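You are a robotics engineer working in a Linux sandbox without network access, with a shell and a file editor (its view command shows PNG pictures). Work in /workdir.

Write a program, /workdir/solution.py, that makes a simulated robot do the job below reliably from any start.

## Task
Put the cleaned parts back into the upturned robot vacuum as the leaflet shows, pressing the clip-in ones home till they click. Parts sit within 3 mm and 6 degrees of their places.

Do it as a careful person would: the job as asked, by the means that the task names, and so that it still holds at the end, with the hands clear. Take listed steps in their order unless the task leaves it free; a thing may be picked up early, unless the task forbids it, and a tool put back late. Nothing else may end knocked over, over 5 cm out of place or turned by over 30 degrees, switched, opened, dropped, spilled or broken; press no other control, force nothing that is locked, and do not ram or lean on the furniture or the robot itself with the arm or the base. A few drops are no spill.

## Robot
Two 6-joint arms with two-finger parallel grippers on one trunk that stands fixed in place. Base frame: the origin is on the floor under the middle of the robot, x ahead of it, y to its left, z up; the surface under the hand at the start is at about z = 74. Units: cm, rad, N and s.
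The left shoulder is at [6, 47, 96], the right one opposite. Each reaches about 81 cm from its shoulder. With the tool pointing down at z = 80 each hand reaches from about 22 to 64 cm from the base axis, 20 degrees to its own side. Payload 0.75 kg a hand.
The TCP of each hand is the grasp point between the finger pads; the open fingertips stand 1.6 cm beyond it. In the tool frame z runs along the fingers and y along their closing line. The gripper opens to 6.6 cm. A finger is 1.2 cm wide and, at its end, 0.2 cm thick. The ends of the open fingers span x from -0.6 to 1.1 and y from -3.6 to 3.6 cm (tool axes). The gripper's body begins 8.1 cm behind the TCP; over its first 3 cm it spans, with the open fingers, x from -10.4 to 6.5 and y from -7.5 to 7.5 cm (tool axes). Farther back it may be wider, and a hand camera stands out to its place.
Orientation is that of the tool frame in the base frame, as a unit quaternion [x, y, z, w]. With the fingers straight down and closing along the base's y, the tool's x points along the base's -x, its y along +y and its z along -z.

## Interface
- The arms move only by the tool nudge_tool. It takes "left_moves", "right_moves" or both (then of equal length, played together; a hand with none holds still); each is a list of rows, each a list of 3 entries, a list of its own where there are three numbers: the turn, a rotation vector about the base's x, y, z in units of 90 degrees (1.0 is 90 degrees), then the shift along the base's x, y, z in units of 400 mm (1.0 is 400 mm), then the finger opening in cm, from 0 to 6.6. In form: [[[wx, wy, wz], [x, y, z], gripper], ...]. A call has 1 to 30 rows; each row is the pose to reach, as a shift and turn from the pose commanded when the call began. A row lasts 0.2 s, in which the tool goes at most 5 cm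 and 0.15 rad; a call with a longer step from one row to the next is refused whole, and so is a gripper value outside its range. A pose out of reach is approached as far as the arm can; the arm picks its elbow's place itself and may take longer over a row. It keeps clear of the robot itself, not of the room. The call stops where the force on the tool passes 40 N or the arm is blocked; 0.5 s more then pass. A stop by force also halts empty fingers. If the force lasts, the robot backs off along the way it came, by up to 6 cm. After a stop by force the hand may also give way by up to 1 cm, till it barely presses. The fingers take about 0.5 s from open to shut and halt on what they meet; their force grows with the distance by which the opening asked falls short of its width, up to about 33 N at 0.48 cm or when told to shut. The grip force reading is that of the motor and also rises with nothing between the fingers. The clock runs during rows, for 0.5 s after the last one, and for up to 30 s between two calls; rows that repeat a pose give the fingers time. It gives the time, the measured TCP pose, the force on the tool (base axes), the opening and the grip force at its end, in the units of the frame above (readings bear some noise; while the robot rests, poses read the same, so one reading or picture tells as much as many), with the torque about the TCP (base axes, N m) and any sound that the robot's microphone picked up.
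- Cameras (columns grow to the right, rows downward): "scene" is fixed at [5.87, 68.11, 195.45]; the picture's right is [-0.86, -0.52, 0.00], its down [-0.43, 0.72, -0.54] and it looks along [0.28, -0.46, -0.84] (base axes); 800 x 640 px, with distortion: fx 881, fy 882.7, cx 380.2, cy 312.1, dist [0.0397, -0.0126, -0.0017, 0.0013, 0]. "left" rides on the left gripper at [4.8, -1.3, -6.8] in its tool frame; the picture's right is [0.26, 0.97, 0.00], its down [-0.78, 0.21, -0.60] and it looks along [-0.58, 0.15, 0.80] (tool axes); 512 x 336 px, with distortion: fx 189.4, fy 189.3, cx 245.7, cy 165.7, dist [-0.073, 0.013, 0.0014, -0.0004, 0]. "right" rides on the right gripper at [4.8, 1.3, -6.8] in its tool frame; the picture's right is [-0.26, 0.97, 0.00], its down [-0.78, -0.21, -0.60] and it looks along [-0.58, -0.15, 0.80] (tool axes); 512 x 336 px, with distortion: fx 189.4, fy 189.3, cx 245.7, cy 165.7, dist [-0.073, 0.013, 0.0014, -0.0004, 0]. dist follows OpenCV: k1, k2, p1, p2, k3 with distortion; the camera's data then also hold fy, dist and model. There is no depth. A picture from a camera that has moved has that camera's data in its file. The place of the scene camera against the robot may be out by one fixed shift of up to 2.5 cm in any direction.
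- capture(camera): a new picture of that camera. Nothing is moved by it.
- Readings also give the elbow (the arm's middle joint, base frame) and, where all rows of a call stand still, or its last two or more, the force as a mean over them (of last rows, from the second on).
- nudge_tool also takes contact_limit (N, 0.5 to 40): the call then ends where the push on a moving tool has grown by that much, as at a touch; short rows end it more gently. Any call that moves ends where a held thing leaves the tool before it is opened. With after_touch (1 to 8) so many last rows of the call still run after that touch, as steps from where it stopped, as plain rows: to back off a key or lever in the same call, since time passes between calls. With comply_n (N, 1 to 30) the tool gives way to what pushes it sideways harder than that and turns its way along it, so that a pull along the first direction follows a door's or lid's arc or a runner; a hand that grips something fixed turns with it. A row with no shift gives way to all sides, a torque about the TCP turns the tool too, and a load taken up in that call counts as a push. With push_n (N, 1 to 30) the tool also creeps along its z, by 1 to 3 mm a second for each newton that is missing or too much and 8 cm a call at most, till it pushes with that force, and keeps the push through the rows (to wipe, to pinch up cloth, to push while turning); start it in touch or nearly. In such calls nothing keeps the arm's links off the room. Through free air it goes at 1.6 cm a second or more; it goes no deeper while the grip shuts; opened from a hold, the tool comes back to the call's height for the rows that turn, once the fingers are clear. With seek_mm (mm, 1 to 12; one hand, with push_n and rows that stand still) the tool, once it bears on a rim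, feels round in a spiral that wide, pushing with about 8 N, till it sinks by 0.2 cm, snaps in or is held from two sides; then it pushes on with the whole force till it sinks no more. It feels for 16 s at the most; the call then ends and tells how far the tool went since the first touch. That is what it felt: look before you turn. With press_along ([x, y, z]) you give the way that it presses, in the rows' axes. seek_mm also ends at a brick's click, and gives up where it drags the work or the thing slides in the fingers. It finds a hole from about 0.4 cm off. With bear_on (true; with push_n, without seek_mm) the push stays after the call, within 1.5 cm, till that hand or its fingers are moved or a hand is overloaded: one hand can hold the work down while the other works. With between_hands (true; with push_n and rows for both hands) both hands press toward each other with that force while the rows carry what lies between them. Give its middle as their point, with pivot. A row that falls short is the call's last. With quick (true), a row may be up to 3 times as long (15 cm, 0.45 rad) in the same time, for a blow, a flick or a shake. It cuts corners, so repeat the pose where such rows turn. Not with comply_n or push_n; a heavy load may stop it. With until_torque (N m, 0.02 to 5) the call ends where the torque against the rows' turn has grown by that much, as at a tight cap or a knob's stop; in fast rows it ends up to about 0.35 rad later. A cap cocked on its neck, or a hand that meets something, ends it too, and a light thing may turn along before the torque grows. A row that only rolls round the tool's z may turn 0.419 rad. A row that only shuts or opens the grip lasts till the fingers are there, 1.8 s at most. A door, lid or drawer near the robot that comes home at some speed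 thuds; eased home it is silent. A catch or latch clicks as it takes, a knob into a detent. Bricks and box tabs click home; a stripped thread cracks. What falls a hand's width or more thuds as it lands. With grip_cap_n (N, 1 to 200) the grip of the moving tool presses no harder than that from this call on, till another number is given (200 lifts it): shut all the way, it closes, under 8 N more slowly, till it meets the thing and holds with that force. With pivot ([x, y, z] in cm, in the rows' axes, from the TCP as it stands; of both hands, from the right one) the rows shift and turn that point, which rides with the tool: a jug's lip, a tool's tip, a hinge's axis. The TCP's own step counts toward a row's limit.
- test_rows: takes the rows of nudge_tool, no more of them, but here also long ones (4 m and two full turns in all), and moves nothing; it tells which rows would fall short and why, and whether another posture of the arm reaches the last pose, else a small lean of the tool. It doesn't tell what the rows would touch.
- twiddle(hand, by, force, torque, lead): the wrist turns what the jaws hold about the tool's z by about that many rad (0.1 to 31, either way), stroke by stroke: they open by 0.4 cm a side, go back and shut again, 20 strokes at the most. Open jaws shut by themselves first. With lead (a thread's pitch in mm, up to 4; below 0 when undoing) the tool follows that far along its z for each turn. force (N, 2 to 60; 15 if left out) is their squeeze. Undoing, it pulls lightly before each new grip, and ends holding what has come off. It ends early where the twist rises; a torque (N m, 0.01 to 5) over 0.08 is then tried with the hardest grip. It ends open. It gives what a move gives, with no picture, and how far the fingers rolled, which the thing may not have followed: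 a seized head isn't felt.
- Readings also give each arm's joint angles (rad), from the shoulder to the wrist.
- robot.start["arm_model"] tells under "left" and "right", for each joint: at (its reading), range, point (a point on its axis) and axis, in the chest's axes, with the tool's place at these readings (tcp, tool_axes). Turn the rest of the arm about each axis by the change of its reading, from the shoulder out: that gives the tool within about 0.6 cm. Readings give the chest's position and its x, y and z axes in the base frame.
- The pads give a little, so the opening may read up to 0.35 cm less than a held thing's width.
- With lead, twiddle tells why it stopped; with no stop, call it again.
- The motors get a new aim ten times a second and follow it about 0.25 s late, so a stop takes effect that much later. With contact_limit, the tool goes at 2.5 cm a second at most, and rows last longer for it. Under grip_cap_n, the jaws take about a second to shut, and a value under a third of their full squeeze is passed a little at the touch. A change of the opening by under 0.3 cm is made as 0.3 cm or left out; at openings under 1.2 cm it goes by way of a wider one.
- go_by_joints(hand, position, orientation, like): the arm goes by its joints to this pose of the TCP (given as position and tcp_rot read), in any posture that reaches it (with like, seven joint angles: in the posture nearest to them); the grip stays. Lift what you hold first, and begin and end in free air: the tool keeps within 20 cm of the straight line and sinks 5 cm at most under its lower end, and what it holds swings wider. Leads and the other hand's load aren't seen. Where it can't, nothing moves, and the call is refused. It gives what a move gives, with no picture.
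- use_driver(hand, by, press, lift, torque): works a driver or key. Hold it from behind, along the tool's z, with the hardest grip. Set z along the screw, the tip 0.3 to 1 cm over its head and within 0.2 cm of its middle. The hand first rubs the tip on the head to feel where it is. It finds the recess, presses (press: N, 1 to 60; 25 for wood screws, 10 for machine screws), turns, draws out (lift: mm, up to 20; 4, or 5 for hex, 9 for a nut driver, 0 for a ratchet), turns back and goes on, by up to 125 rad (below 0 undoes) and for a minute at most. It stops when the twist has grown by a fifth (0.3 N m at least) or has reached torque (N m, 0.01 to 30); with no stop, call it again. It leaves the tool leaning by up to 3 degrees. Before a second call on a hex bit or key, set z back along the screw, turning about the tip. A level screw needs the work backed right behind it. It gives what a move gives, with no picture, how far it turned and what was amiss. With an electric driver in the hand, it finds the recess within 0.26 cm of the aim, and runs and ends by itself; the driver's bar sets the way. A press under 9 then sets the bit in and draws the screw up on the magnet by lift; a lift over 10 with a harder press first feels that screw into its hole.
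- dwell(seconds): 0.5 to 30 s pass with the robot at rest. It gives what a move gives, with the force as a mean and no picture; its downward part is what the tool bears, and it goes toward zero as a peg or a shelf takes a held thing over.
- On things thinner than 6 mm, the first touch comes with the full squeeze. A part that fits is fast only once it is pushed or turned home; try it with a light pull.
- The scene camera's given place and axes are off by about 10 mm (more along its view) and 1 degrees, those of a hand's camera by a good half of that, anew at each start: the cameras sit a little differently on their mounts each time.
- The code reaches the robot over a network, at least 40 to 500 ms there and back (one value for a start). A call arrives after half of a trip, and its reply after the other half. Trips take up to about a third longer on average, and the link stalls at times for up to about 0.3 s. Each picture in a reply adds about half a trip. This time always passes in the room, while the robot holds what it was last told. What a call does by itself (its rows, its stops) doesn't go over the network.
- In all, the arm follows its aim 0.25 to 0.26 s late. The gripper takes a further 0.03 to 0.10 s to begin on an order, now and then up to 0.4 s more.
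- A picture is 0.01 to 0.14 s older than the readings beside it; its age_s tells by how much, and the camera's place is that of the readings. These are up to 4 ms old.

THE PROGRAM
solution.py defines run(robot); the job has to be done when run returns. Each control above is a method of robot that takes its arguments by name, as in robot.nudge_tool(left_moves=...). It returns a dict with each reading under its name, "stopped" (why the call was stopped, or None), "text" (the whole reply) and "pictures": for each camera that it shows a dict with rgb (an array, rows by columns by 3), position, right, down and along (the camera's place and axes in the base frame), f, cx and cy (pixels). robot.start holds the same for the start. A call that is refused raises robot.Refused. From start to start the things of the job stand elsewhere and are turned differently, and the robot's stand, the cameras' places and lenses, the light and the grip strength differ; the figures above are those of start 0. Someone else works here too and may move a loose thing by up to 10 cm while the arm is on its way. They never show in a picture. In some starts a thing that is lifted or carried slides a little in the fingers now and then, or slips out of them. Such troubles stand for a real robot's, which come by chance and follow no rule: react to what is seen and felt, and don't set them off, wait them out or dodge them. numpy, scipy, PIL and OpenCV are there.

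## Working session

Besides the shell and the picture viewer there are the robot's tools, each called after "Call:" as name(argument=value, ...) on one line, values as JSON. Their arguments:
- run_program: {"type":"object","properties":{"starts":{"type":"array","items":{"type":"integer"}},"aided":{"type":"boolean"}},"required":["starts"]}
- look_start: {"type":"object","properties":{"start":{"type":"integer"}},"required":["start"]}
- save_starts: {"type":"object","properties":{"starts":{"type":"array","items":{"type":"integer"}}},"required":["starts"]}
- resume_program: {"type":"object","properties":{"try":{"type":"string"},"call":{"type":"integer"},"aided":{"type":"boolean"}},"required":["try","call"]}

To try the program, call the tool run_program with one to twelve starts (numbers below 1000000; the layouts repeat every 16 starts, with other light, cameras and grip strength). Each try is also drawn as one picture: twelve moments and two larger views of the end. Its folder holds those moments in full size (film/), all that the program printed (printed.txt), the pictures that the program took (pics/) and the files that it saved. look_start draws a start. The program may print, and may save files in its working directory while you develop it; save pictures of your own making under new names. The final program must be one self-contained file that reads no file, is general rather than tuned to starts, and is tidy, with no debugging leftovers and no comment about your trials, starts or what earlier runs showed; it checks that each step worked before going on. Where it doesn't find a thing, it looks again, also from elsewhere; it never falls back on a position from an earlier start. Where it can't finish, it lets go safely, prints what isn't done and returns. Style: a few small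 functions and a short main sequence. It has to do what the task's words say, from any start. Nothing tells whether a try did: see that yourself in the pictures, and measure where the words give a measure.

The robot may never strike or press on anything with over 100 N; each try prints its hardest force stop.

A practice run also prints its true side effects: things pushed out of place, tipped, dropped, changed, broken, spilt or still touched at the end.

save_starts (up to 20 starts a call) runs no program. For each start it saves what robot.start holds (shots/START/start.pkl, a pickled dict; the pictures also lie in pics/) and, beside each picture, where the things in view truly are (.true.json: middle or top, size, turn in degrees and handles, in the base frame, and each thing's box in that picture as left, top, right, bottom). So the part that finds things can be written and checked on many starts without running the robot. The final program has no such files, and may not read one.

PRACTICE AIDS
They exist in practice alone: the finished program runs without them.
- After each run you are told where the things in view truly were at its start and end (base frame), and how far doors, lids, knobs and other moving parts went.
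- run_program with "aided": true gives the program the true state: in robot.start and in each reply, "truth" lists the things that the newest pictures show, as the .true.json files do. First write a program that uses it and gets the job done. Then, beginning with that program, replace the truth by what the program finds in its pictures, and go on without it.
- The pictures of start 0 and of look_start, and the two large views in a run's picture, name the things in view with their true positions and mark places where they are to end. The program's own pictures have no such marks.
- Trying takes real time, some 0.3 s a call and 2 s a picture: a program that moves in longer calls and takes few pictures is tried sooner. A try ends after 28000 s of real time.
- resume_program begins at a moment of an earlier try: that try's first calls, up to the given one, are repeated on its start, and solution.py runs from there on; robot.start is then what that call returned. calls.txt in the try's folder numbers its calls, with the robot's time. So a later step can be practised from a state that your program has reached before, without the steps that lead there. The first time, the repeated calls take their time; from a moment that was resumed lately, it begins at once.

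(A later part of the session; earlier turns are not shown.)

```bash
cd /workdir; grep -v "lean n1 -4" runs/011_start1/printed.txt | cut -c1-170 | head -90
```

```text
[52] deck [46.2  -8.24 81.12] -88.9685621348421
[94] take_stock n0 missing []
[94] choose_route n0 battery pack left w3.8 tilt 25/25 turn 180 from [41. 15.] to [39. -8.]
[101] lower n1 above -0.00 off [-0.06  0.03] rot [ 0.   0.7 -0.1] F [-5.5  3.3  1.8]
[104] check n1 q1.12 w3.73 f33 held [ 0.05  0.06 -0.06] [ 1.3 -0.1  0.5]
[106] check n0 q1.13 w3.73 f33 held [ 0.03  0.07 -0.06] [1.4 0.4 0.3]
[106] find_deck_again n0 q0.78 a180 moved [0. 0. 0.] [0. 0. 0.]
[113] approach n7 [ 0.02 -0.06  0.11] rot [ 0.6  0.3 -1. ]
[114] check n0 q1.11 w3.73 f33 held [ 0.03  0.06 -0.06] [1.4 0.6 0.3]
[114] find_deck_again n0 q0.76 a159 moved [ 0.04 -0.02  0.03] [ 0.2 -0.1 -0.1]
[123] lower n4 above 0.89 off [ 0.13 -0.01] rot [ 0.4  0.6 -0.7] F [-0.9  0.9 -1.1]
[125] check n0 q1.12 w3.73 f33 held [ 0.02  0.07 -0.06] [1.3 0.7 0.1]
[125] find_deck_again n0 q0.78 a170 moved [-0.13 -0.1  -0.12] [-0.4  0.4 -0.1]
[134] approach n9 [-0.1  -0.08 -0.15] rot [-0.4 -0.   0.2]
[135] check n0 q1.08 w3.73 f34 held [ 0.03  0.06 -0.07] [1.6 0.7 0.3]
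[135] find_deck_again n0 q0.77 a160 moved [0.1  0.13 0.09] [ 0.2 -0.3  0.2]
[140] lower n3 above 0.04 off [ 0.04 -0.03] rot [-0.7 -0.5 -0.6] F [ 0.4 -3.   0.5]
[144] find_deck_again n0 q0.76 a294 moved [-0.01 -0.01 -0.02] [-0.1  0.  -0. ]
[144] inspect n1 [-0.14 -0.05  1.67] [0.2 7.3 0.1] q0.80 TRUE deck xy [ 0.1 -6.9] foot -2.8 yaw 0 tilt 0 vac [46.2, -8.4] -89.0
[153] approach n5 [-0.   -0.    0.02] rot [-1.2  0.7 -0.3]
[156] lower n3 above 1.52 off [0.05 0.12] rot [-1.1  0.6 -0.2] F [-3.7 -3.7  0.1]
[165] lean n1 32.0 tip [39.19 -8.15 81.43] F [ 0.5  1.9 -2.4] 
[167] press n23 NO CLICK
[168] find_deck_again n0 q0.79 a478 moved [-0.17 -0.   -0.06] [ 0.3 -0.2  0.1]
[168] inspect n1 [-0.41 -0.07  1.02] [-4.3 -4.7 -1.1] q0.66 TRUE deck xy [ 0.1 -7. ] foot -2.8 yaw 0 tilt 0 vac [46.2, -8.4] -89.0
[168] choose_route n0 battery cover left w5.0 tilt 25/25 turn 180 from [33. 39.] to [39. -8.]
[176] lower n1 above 0.04 off [ 0.04 -0.02] rot [-0.2 -0.6 -0.2] F [ 1.2 -0.5  1.8]
[179] check n1 q1.15 w4.89 f33 held [-0.02  0.04 -0.03] [ 0.1  0.5 -0.1]
[182] check n0 q0.97 w4.89 f33 held [-0.07  0.02 -0.05] [-0.3  1.4 -0.5]
[182] find_deck_again n0 q0.79 a190 moved [0.19 0.   0.09] [-0.3  0.1 -0.1]
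[190] approach n8 [-0.07 -0.06 -0.39] rot [ 0.4  0.3 -0.5]
[191] check n0 q1.03 w4.89 f33 held [-0.13 -0.01 -0.11] [-0.5  3.2 -1. ]
[191] find_deck_again n0 q0.79 a162 moved [ 0.01 -0.01  0.01] [ 0.2  0.  -0.1]
[206] lower n8 above 0.06 off [ 0.04 -0.03] rot [-1.9  0.9  0.3] F [ 1.6 -1.4  3.2]
[210] find_deck_again n0 q0.79 a264 moved [-0.02  0.02 -0.01] [-0.2  0.   0. ]
[210] inspect n1 [ 0.03 -0.01  0.3 ] [-0.3  1.  -0.4] q1.12 TRUE deck xy [-0. -7.] foot -0.5 yaw -180 tilt 0 vac [46.2, -8.4] -89.0
[218] approach n4 [-0.05  0.02 -0.12] rot [-0.3  0.2 -0.4]
[223] lower n5 above 0.94 off [-0.05  0.03] rot [-0.   0.  -0.4] F [-1.9 -0.9  5.6]
[232] lean n1 32.0 tip [39.34 -8.23 81.54] F [-2.9 -1.6  4.3] 
[234] press n24 NO CLICK
[235] find_deck_again n0 q0.84 a441 moved [-0.14  0.   -0.07] [ 0.3 -0.2  0.2]
[235] inspect n1 [-0.02 -0.    0.17] [-0.3  0.1 -0.5] q1.13 TRUE deck xy [-0. -7.] foot -0.6 yaw -180 tilt 0 vac [46.2, -8.4] -89.0
[235] choose_route n0 green roller right w2.6 tilt -10/-10 turn 0 from [ 35. -34.] to [48. -8.]
[245] lower n1 above -0.24 off [-0.05 -0.02] rot [-0.2  0.6 -0.2] F [-3.2 -2.   1.9]
[248] check n1 q0.96 w2.54 f33 held [-0.13  0.01 -0.05] [-0.6 -0.6 -0.4]
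[251] check n0 q1.02 w2.54 f33 held [ 0.05  0.02 -0.12] [-0.9 -0.5 -0.3]
[251] find_deck_again n0 q0.66 a126 moved [-0.12 -0.03  0.05] [ 0.1 -0.   0.4]
[257] approach n6 [ 0.01 -0.01  0.04] rot [0.2 0.4 0.2]
[258] check n0 q0.94 w2.54 f33 held [ 0.37  0.02 -0.18] [-0.9 -1.7 -0.6]
[258] find_deck_again n0 q0.63 a110 moved [-0.21  0.02 -0.02] [ 0.1 -0.3 -0.6]
[270] lower n7 above 0.08 off [ 0.05 -0.04] rot [2.1 0.1 0.8] F [3.9 3.8 1.4]
[274] find_deck_again n0 q0.69 a301 moved [ 0.3   0.01 -0.02] [-0.2  0.3  0.2]
[274] inspect n1 [-0.19  0.07  1.68] [ 1.   2.6 -0.2] q1.00 TRUE deck xy [-0.9  2.1] foot -2.2 yaw -180 tilt 10 vac [46.2, -8.4] -89.0
[285] approach n9 [0.25 0.2  0.92] rot [-0.7  0.7 -0.2]
[288] lower n3 above 1.42 off [-0.04 -0.04] rot [-1.   1.  -0.1] F [-4.6 -5.5 -1.6]
[297] lean n1 32.0 tip [48.41 -8.44 82.99] F [ 0.9  1.2 -1.7] 
[299] press n25 NO CLICK
[300] find_deck_again n0 q0.77 a345 moved [-0.02  0.04 -0.02] [0.1 0.1 0.1]
[300] inspect n1 [-0.41  0.17  0.59] [-1.7  3.6 -2.2] q0.95 TRUE deck xy [-0.9  2.2] foot -2.2 yaw -180 tilt 10 vac [46.2, -8.4] -89.0
[300] choose_route n0 red roller right w2.6 tilt 20/20 turn 0 from [ 28. -36.] to [45. -8.]
[310] lower n0 above 0.01 off [-0.47 -0.42] rot [ 0.5 -0.8  0. ] F [ 2.7  2.5 -3.1]
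[313] check n1 q0.97 w2.54 f33 held [0.24 0.01 0.12] [0.6 1.  0.2]
[316] check n0 q1.05 w2.54 f33 held [-0.3   0.01 -0.12] [0.  1.4 0.1]
[316] find_deck_again n0 q0.78 a140 moved [0.09 0.02 0.03] [-0.3 -0.1 -0.3]
[325] approach n9 [-0.13  0.03 -0.1 ] rot [-0.6  0.5 -0. ]
[326] check n0 q0.99 w2.54 f33 held [-0.28  0.01 -0.11] [0.4 1.5 0.3]
[326] find_deck_again n0 q0.77 a131 moved [ 0.01  0.02 -0.02] [0.1 0.  0.2]
[331] lower n2 above -0.03 off [-0.13 -0.07] rot [ 0.3  0.1 -0.5] F [7.1 3.6 5.2]
[335] find_deck_again n0 q0.74 a296 moved [-0.11  0.2   0.01] [ 0.2 -0.1  0.2]
[335] inspect n1 [0.11 0.06 0.23] [0.2 4.6 0. ] q1.06 TRUE deck xy [ 0.1 -1.1] foot -2.2 yaw 1 tilt 0 vac [46.4, -8.3] -89.0
[343] approach n7 [-0.02  0.05  0.01] rot [-0.6  0.3  0.3]
[348] lower n5 above 0.86 off [0.12 0.14] rot [-0.4  0.   0.3] F [3.9 3.8 2.1]
[357] lean n1 32.0 tip [45.62 -8.76 81.72] F [4.5 3.6 2.1] 
[359] press n24 NO CLICK
[360] find_deck_again n0 q0.68 a357 moved [-0.05 -0.01  0.01] [0.  0.2 0.1]
[360] inspect n1 [ 0.07 -0.05  0.03] [-1.  -0.4 -0.5] q0.97 TRUE deck xy [ 0.1 -1.2] foot -2.2 yaw 0 tilt 0 vac [46.4, -8.3] -89.0
[360] choose_route n0 roller guard right w0.8 tilt -5/-5 turn 0 from [ 44. -36.] to [47. -8.]
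[367] lower n2 above -0.05 off [-0.01 -0.04] rot [ 0.  -0.5 -0.3] F [1.5 0.4 1.6]
[370] check n1 q1.22 w0.68 f33 held [-0.07  0.01 -0.1 ] [0.4 0.  0.1]
[373] check n0 q0.93 w0.68 f33 held [-0.01  0.03 -0.12] [ 1.  -1.   0.5]
[373] find_deck_again n0 q0.64 a136 moved [-0.1  -0.06  0.04] [-0.1  0.1  0.4]
[382] approach n9 [-0.11  0.08 -0.66] rot [ 1.8 -3.1 -1.1]
[383] check n0 q0.82 w0.46 f33 held [ 0.43  0.11 -1.5 ] [ 4.  -5.8 -0.1]
[383] find_deck_again n0 q0.44 a90 moved [0. 0. 0.] [0. 0. 0.]
[394] lower n4 above 0.67 off [-0.02  0.11] rot [ 5.6 -4.9 -0.6] F [-0.6 -2.4 14.5]
Traceback (most recent call last):
  File "solution.py", line 1504, in run
    do_step(bench,step)
    ~~~~~~~^^^^^^^^^^^^
  File "solution.py", line 1410, in do_step
```

```bash
cd /workdir; wc -l src/*.py dev/*.py; ls runs | tail -20
```

```text
    91 src/a_geometry.py
   276 src/b_vision.py
    89 src/c_robot_model.py
   171 src/d_deck.py
   103 src/f_calibrate.py
    92 src/g_plan.py
   191 src/h_arm.py
   169 src/i_find.py
   171 src/j_handle.py
    64 src/k_main.py
     9 dev/an1.py
    17 dev/an2.py
    50 dev/ba.py
   102 dev/base0.py
    28 dev/calib_logs.py
    10 dev/cas.py
    23 dev/crops.py
    18 dev/depth.py
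    18 dev/det.py
    53 dev/exp1.py
    18 dev/exp2.py
    13 dev/exp3.py
    31 dev/exp4.py
     9 dev/exp5.py
    50 dev/feas.py
    31 dev/fitarm.py
    36 dev/fitfing.py
    30 dev/fitfing2.py
    45 dev/fitfing3.py
   108 dev/fitparts.py
    41 dev/fitvac.py
    30 dev/hooks.py
    14 dev/layouts.py
    33 dev/lib.py
    25 dev/obl.py
    15 dev/show.py
    29 dev/st1.py
    21 dev/st2.py
    21 dev/st3.py
     9 dev/sv1.py
    11 dev/sv2.py
    10 dev/sv3.py
    16 dev/sv4.py
    10 dev/sv5.py
    16 dev/sv6.py
    21 dev/tones.py
    50 dev/trace.py
   282 dev/v0.py
  2770 total
002_start1
003_start0
004_start8
005_start1
005_start6
006_start0
007_start1
008_start1
009_start1
010_start1
010_start3
011_start1
```

```bash
cd /workdir; cat src/a_geometry.py src/b_vision.py
```

```text
"""Put the cleaned parts back into the upturned robot vacuum, in the leaflet's order.

Lengths are in cm and poses are 4 x 4 matrices. Everything is found by fitting edge models to the pictures.
"""
import cv2
import numpy as np
from scipy.optimize import least_squares
from scipy.spatial import ConvexHull

X, Y, Z = np.eye(3)


class Trouble(Exception):
    """A step did not work out."""


# ---------------------------------------------------------------- poses

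def unit(v):
    return v / (np.linalg.norm(v, axis=-1, keepdims=True) + 1e-12)


def pose(at=(0, 0, 0), turn=np.eye(3)):
    T = np.eye(4)
    T[:3, :3], T[:3, 3] = turn, at
    return T


def twist(x):
    return pose(x[:3], cv2.Rodrigues(np.array(x[3:], float))[0])


def untwist(T):
    R = T[:3, :3]
    sine = np.array([R[2, 1] - R[1, 2], R[0, 2] - R[2, 0], R[1, 0] - R[0, 1]]) / 2
    angle = np.arctan2(np.linalg.norm(sine), (np.trace(R) - 1) / 2)
    return np.r_[T[:3, 3], unit(sine) * angle if angle < 3 else cv2.Rodrigues(R.copy())[0][:, 0]]


def spin(axis, degrees):
    return twist(np.r_[0, 0, 0, np.radians(degrees) * np.asarray(axis)])


def inv(T):
    return pose(-T[:3, :3].T @ T[:3, 3], T[:3, :3].T)


def apply(T, points):
    return np.asarray(points) @ T[:3, :3].T + T[:3, 3]


def raised(T, height):
    return pose(height * Z) @ T


def turned(T, degrees, pivot=np.zeros(3)):
    """The pose turned about the vertical through a point of its own."""
    return pose(apply(T, pivot)) @ spin(Z, degrees) @ pose(-apply(T, pivot)) @ T


def apart(A, B):
    """Distance and angle (degrees) between two poses."""
    x = untwist(inv(A) @ B)
    return np.linalg.norm(x[:3]), np.degrees(np.linalg.norm(x[3:]))


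def heading(T):
    return np.degrees(np.arctan2(T[1, 0], T[0, 0]))


def loose(shift, turn, T=np.eye(4)):
    """Information matrix of a pose T that may be off by so many cm and degrees, along the axes that T is given in."""
    axes = np.kron(np.eye(2), T[:3, :3])
    return axes.T @ np.diag(1 / np.r_[np.broadcast_to(shift, 3), np.radians(np.broadcast_to(turn, 3))] ** 2) @ axes


def lying(T, shift=1.0, turn=8.0):
    """The information matrix for a thing that lies on a level surface of known height."""
    return loose((shift, shift, 0.15), (0.7, 0.7, turn), T)


def both(half, middle=0.0):
    return middle - half, middle + half


def lattice(xs, ys, zs):
    return np.stack(np.meshgrid(xs, ys, zs, indexing="ij"), -1).reshape(-1, 3).astype(float)


def steps(half, step):
    return np.arange(-half, half + step / 2, step)


# ---------------------------------------------------------------- edge models

SOLID, ROUND, MARK = range(3)   # a corner of a body, a mere outline, a line drawn on a face
BLACK, DARK, HOLLOW, PALE, WHITE, TOP, ANY, BLUE, STEEL, TEAL, GREEN, YELLOW, ORANGE, RED = range(14)
# Least and most brightness against the table, hue, saturation, and whether it is brighter than what lies around it.
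TONES = np.array([
    (0, 0.25, 185, 0, -1), (0, 0.45, 185, 0, -1), (0, 0.6, 185, 0, -1), (0.3, 1.5, 185, 0, 0), (0.35, 1.6, 185, 0, 1),
    (0.6, 1.6, 185, 0, 1), (0, 9, 0, -1, 0), (0.1, 0.9, 192, 0.28, 0), (0.1, 0.95, 175, 0.16, 0), (0.1, 0.9, 148, 0.19, 0),
    (0.1, 0.9, 79, 0.26, 0), (0.15, 1.1, 18, 0.3, 0), (0.15, 1, 352.5, 0.35, 0), (0.1, 0.9, 331.5, 0.44, 0)])


class Shape:
    """Points along a body's edges, and the convex lumps (sets of planes) that it is made of."""

    def __init__(self, step=0.25):
        self.step, self.rows, self.lumps = step, np.zeros((0, 16)), []

    def add(self, points, along, n1, n2, radius, kind, tone, gap):
        """A row holds a point, the edge's direction, its two faces' normals, its rounding, kind, tone and spacing."""
        columns = [np.broadcast_to(c, points.shape) for c in (points, along, n1, n2)]
        self.rows = np.vstack([self.rows, np.hstack(columns + [np.tile([radius, kind, tone, gap], (len(points), 1))])])
        return self

    def count(self, length, least):
        return max(least, round(length / self.step))

    def line(self, a, b, n1, n2, radius, kind, tone):
        a, b = np.array(a, float), np.array(b, float)
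        length = np.linalg.norm(b - a)
        trim = min(0.12, length / 4)
        n = self.count(length - 2 * trim, 1)
        s = trim + (length - 2 * trim) * (np.arange(n)[:, None] + 0.5) / n
        return self.add(a + unit(b - a) * s, unit(b - a), n1, n2, radius, kind, tone, length / n)

    def ring(self, frame, size, z, radius, kind, tone, face=1):
        n = self.count(2 * np.pi * size, 12)
        a = 2 * np.pi * np.arange(n)[:, None] / n
        u, v, w = frame[:3, :3].T
        out = np.cos(a) * u + np.sin(a) * v
        return self.add(frame[:3, 3] + out * (size - radius) + w * (z - face * radius), np.cross(w, out),
                        face * w, out, radius, kind, tone, 2 * np.pi * size / n)

    def patch(self, x, y, z, tone, frame=pose()):
        for k, (u, v) in enumerate(((x, y), (y, x))):
            for side in (0, 1):
                a = np.full((2, 3), float(z))
                a[:, k], a[:, 1 - k] = u, v[side]
                self.line(*apply(frame, a), frame[:3, 2], frame[:3, 1 - k] * (2 * side - 1), 0, MARK, tone)
        return self

    def box(self, x, y, z, radius, tone, kind=SOLID):
        core = np.array([x, y, z], float) + [radius, -radius]
        for k, si, sj in np.ndindex(3, 2, 2):
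            i, j, a = (k + 1) % 3, (k + 2) % 3, np.zeros((2, 3))
            a[:, k], a[:, i], a[:, j] = core[k], core[i, si], core[j, sj]
            self.line(*a, np.eye(3)[i] * (2 * si - 1), np.eye(3)[j] * (2 * sj - 1), radius, kind, tone)
        return self.block(x, y, z, 0.03 + 0.3 * radius)

    def drum(self, frame, size, z, radius, tone, rims=(0, 1)):
        u, v, w = frame[:3, :3].T
        for end in rims:
            self.ring(frame, size, z[end], radius, SOLID, tone, 2 * end - 1)
        for n1, n2 in ((u, v), (v, -u), (-u, -v), (-v, u)):
            self.line(frame[:3, 3] + w * (z[0] + radius), frame[:3, 3] + w * (z[1] - radius), n1, n2, size, ROUND, tone)
        a = np.arange(12)[:, None] * np.pi / 6
        normals = np.r_[np.cos(a) * u + np.sin(a) * v, [-w, w]]
        far = np.r_[[0.965 * size] * 12, -z[0], z[1]] - 0.03 - 0.3 * radius
        self.lumps.append(np.c_[normals, far + normals @ frame[:3, 3]])
        return self

    def block(self, x, y, z, shrink=0.0):
        ends = np.array([x, y, z], float)
        self.lumps.append(np.c_[np.r_[-np.eye(3), np.eye(3)], np.r_[-ends[:, 0], ends[:, 1]] - shrink])
        return self

    def hull(self, points, shrink=0.0):
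        planes = np.unique(ConvexHull(points).equations.round(5), axis=0)
        self.lumps.append(np.c_[planes[:, :3], -planes[:, 3] - shrink])
        return self

    def hides(self, eye, points, margin=0.0):
        hidden, rays = np.zeros(len(points), bool), points - eye
        for planes in self.lumps:
            room = (planes[:, 3] + margin - planes[:, :3] @ eye)[:, None]
            rate = planes[:, :3] @ rays.T
            t = room / np.where(np.abs(rate) < 1e-9, 1e-9, rate)
            hidden |= np.where(rate < 0, t, 0).max(0) < np.where(rate >= 0, t, 1).min(0)
        return hidden

    def room(self, points):
        """About how far the points lie outside the body."""
        return np.min([(points @ planes[:, :3].T - planes[:, 3]).max(-1) for planes in self.lumps], axis=0)

    def extent(self):
        return np.linalg.norm(self.rows[:, :3], axis=1).max() + 1 if len(self.rows) else np.inf

    def outline(self, T, others=()):
        """Rows seen by a camera that has the body at T; for every row its point, outward way and whether it is outline."""
        p, along, n1, n2 = self.rows[:, :12].reshape(-1, 4, 3).transpose(1, 0, 2)
        radius, kind = self.rows[:, 12], self.rows[:, 13]
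        eye = inv(T)[:3, 3]
        view = unit(p - eye)
        f1, f2 = (n1 * view).sum(1) < 0, (n2 * view).sum(1) < 0
        out = np.cross(along, p - eye)
        grown = radius / np.sqrt(np.clip(1 - radius ** 2 / ((out ** 2).sum(1) + 1e-9), 0.3, 1))
        out = unit(out) * np.where((out * np.where((kind == MARK)[:, None], n2, n1 + n2)).sum(1) < 0, -1, 1)[:, None]
        rim = (f1 != f2) & (kind != MARK)
        at = p + np.where(rim[:, None], out * grown[:, None], unit(n1 + n2) * radius[:, None])
        seen = np.where(kind == MARK, (n1 * view).sum(1) < -0.15, rim | (f1 & f2 & (kind == SOLID)))
        seen = np.flatnonzero(seen & (apply(T, at)[:, 2] > 1.5))
        seen = seen[~self.hides(eye, at[seen])]
        for other, place, margin in others:
            to = inv(place)
            seen = seen[~other.hides(to[:3, 3], apply(to @ T, at[seen]), margin)]
        return seen, at, out, rim | (kind == MARK)


def likeness(rgb, tone, lenient=1.0):
    """How well colours match a tone (0 to 1), and how strongly they show it."""
    least, most, hue, full, bright = tone
    total = rgb.sum(-1) + 0.05
    u, v = (rgb[..., 0] - rgb[..., 2]) / total, (2 * rgb[..., 1] - rgb[..., 0] - rgb[..., 2]) / total / 1.732
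    along = u * np.cos(np.radians(hue)) + v * np.sin(np.radians(hue))
    across = v * np.cos(np.radians(hue)) - u * np.sin(np.radians(hue))
    coloured = ((along - np.clip(along, 0.62 * full / lenient, 1.5 * full)) / (0.15 * full + 1e-6)) ** 2
    coloured += (across / (0.012 + 0.07 * np.abs(along)) / lenient) ** 2
    grey = np.maximum(np.hypot(along - 0.02, across) - 0.03, 0) ** 2 / (0.03 * lenient ** 2) ** 2
    off = (total / 3 - np.clip(total / 3, least, most)) ** 2 / 0.1 ** 2 + np.where(full > 0, coloured, grey * (full == 0))
    return np.exp(-0.5 * off), np.where(full > 0, along, bright * total / 3)


def table_white(rgb):
    """The colour of the table, taken as the bright end of the picture's greys."""
    px = np.float32(rgb[::3, ::3].reshape(-1, 3))
    px = px[np.ptp(px, axis=1) < 0.22 * px.max(1)]
    level = px.mean(1)
    low, high = np.percentile(level, [80, 97])
    return np.median(px[(level >= low) & (level <= high)], axis=0)


class Picture:
    """A picture in units of the table's white, with the camera's place and the things that block its view."""

    def __init__(self, data, white, place=None):
        self.f, self.c = np.array([data["f"], data.get("fy", data["f"])]), np.array([data["cx"], data["cy"]])
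        self.dist, self.place, self.blocks, self.maps = np.array(data.get("dist", np.zeros(5))), place, [], {}
        if place is None:
            u, _, v = np.linalg.svd(np.array([data["right"], data["down"], data["along"]]).T)
            self.place = pose(data["position"], u @ v)
        self.rgb = cv2.GaussianBlur(np.float32(data["rgb"]), (0, 0), 0.7) / np.float32(white)

    def project(self, points):
        xy = points[..., :2] / np.maximum(points[..., 2:], 0.3)
        x, y = xy[..., 0], xy[..., 1]
        r2 = np.minimum(x * x + y * y, 3.5)
        k1, k2, p1, p2, k3 = self.dist
        xy = xy * (1 + r2 * (k1 + r2 * (k2 + r2 * k3)))[..., None]
        xy += np.stack([2 * p1 * x * y + p2 * (r2 + 2 * x * x), p1 * (r2 + 2 * y * y) + 2 * p2 * x * y], -1)
        return xy * self.f + self.c

    def inside(self, px, border=3):
        return np.all((px > border) & (px < np.array(self.rgb.shape[1::-1]) - 1 - border), axis=-1)

    def sample(self, px):
        return cv2.remap(self.rgb, np.float32(px), None, cv2.INTER_LINEAR, borderMode=cv2.BORDER_REPLICATE)

    def seen_from_camera(self, place, others):
        to = inv(self.place)
        return to @ place, [(shape, to @ T, margin) for shape, T, margin in [*self.blocks, *others]]

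    def probe(self, shape, T, others, reach):
        """Look for each edge point along its normal: places (pixels), their scores, and how the pose moves them."""
        seen, at, out, rim = shape.outline(T, others)
        px = self.project(apply(T, at[seen]))
        seen, px = seen[self.inside(px)], px[self.inside(px)]
        if len(seen) < 6:
            return None
        at, out, rim, rows = at[seen], out[seen], rim[seen], shape.rows[seen]
        along = self.project(apply(T, at + 0.01 * rows[:, 3:6])) - px
        share = np.minimum(1, np.linalg.norm(along, axis=1) * 25 * rows[:, 15]) * np.where(rim, 1, 0.3)
        along = unit(along)
        normal = along[:, ::-1] * [1, -1]
        normal *= np.sign(((self.project(apply(T, at + 0.01 * out)) - px) * normal).sum(1))[:, None]
        offsets = np.arange(-reach - 2, reach + 3)
        grid = px[:, None] + offsets[:, None] * normal[:, None]
        rgb = sum(self.sample(grid + k * along[:, None]) for k in (-1.3, 0, 1.3)) / 3
        jump = np.linalg.norm(rgb[:, 2:] - rgb[:, :-2], axis=2)
        a, b, c = jump[:, :-2], jump[:, 1:-1], jump[:, 2:]
        where = offsets[2:-2] + np.clip(0.5 * (a - c) / np.minimum(a - 2 * b + c, -1e-6), -0.5, 0.5)
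        inner, outer = rgb[:, :-4], rgb[:, 4:]
        contrast = b / (0.1 + (inner + outer).mean(2) / 2)
        score = (b >= a) * (b > c) * contrast ** 2 / (contrast ** 2 + 0.15 ** 2) * self.inside(grid[:, 2:-2], 1)
        tone = TONES[rows[:, 14].astype(int)].T[:, :, None]
        (own, strong), (beyond, weak) = likeness(inner, tone, 1.7), likeness(outer, tone, 1.7)
        score *= own * np.where(rim[:, None], np.where(strong >= weak, 1, 0.15), 0.8 * beyond)
        slope = np.stack([((self.project(apply(T, at + 0.001 * e)) - px) * normal).sum(1) for e in np.eye(3)], 1) * 1000
        return dict(J=np.c_[slope, np.cross(at, slope)], where=where, score=score, share=share, seen=seen, px=px, normal=normal)

    def fit(self, shape, expected, info, others=(), reaches=(10, 5, 3, 2), start=None):
        """Pull a shape onto the picture's edges, held by the prior (expected, info)."""
        T0, others = self.seen_from_camera(expected, others)
        T = T0 if start is None else inv(self.place) @ start
        for reach in reaches:
            found = self.probe(shape, T, others, reach)
            if found is None:
                return Fit(expected, 0.0, 0.0, np.zeros((6, 6)))
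            J, x, off = found["J"], np.zeros(6), untwist(inv(T0) @ T)
            for width in np.array([0.6, 0.45, 0.35, 0.3]) * reach + 0.2:
                where, weight = nearest_edges(found, J @ x, width)
                H = 2 * (J.T * weight) @ J
                x = np.linalg.solve(H + info, 2 * (J.T * weight) @ where - info @ off)
            T = T @ twist(x)
        amount = found["share"].sum()
        return Fit(self.place @ T, nearest_edges(found, J @ x, 1.0)[1].sum() / amount, amount, H)

    def edge_maps(self, spread):
        """For eight directions, how near each pixel is to an edge that runs that way."""
        if spread not in self.maps:
            gx, gy = (cv2.Sobel(self.rgb, cv2.CV_32F, i, 1 - i, scale=0.25) for i in (1, 0))
            level = 0.1 + cv2.blur(self.rgb, (5, 5)).mean(2)
            slopes = [np.linalg.norm(gx * np.cos(a) + gy * np.sin(a), axis=2) / level for a in np.arange(8) * np.pi / 8]
            edges = [np.float32(np.maximum(slopes[k] - 2 * slopes[k - 4], 0)) ** 2 for k in range(8)]
            edges = [cv2.dilate(e / (e + 0.12 ** 2), np.ones((spread, spread))) for e in edges]
            self.maps[spread] = np.array([cv2.GaussianBlur(e, (0, 0), spread / 2.5) for e in edges])
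        return self.maps[spread]

    def sweep(self, shape, place, shifts, spread, others=()):
        """How well the shape's outline meets edges at each of these shifts (in its own axes)."""
        T, others = self.seen_from_camera(place, others)
        seen, at, _, rim = shape.outline(T, others)
        seen = seen[rim[seen] & self.inside(self.project(apply(T, at[seen])))]
        seen = seen[::max(1, len(seen) // 120)]
        if len(seen) < 6:
            return np.zeros(len(shifts))
        points, maps = apply(T, at[seen]), self.edge_maps(spread)
        way = self.project(apply(T, at[seen] + 0.01 * shape.rows[seen, 3:6])) - self.project(points)
        bins = np.round(np.arctan2(way[:, 0], -way[:, 1]) * 8 / np.pi).astype(int) % 8
        px = np.round(self.project(points + (shifts @ T[:3, :3].T)[:, None])).astype(int)
        return maps[bins, px[..., 1].clip(0, maps.shape[1] - 1), px[..., 0].clip(0, maps.shape[2] - 1)].mean(1)

    def search(self, shape, place, info, span, turns, others=(), tries=3):
        """Fit a shape that may lie up to span cm to the side of the given place, and be turned by any of these turns."""
        pixel = np.linalg.norm(place[:3, 3] - self.place[:3, 3]) / self.f[0]
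        grid = steps(np.ceil(span / 3 / pixel) * 3 * pixel, 3 * pixel)
        shifts, starts = lattice(grid, grid, [0]), []
        for turn in turns:
            T = turned(place, turn, (shape.rows[:, :3].min(0) + shape.rows[:, :3].max(0)) / 2)
            score = self.sweep(shape, T, shifts @ T[:3, :3], 5, others)
            starts.append((score.max(), pose(shifts[score.argmax()]) @ T))
        starts = [T for _, T in sorted(starts, key=lambda s: -s[0])[:tries]]
        return max((self.fit(shape, T, info, others, (8, 5, 3, 2)) for T in starts), key=lambda fit: fit.quality)

    def shows(self, points, others=()):
        """Which of these points of the room are in the picture and not hidden, and their pixels."""
        local = apply(inv(self.place), points)
        px = self.project(local)
        seen = self.inside(px) & (local[:, 2] > 0.55 * np.linalg.norm(local, axis=1))
        for shape, place, margin in [*self.blocks, *others]:
            to = inv(place)
            seen[seen] = ~shape.hides(apply(to, self.place[:3, 3]), apply(to, points[seen]), margin)
        return seen, px


class Fit:
    """A pose, the share of the visible edges that agree with it, their amount, and the information they give."""

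    def __init__(self, place, quality, amount, info):
        self.place, self.quality, self.amount, self.info = place, quality, amount, info


def nearest_edges(found, guess, width):
    weight = found["score"] * np.exp(-0.5 * ((found["where"] - guess[:, None]) / width) ** 2)
    best = weight.argmax(1)[:, None]
    return np.take_along_axis(found["where"], best, 1)[:, 0], np.take_along_axis(weight, best, 1)[:, 0] * found["share"]
```

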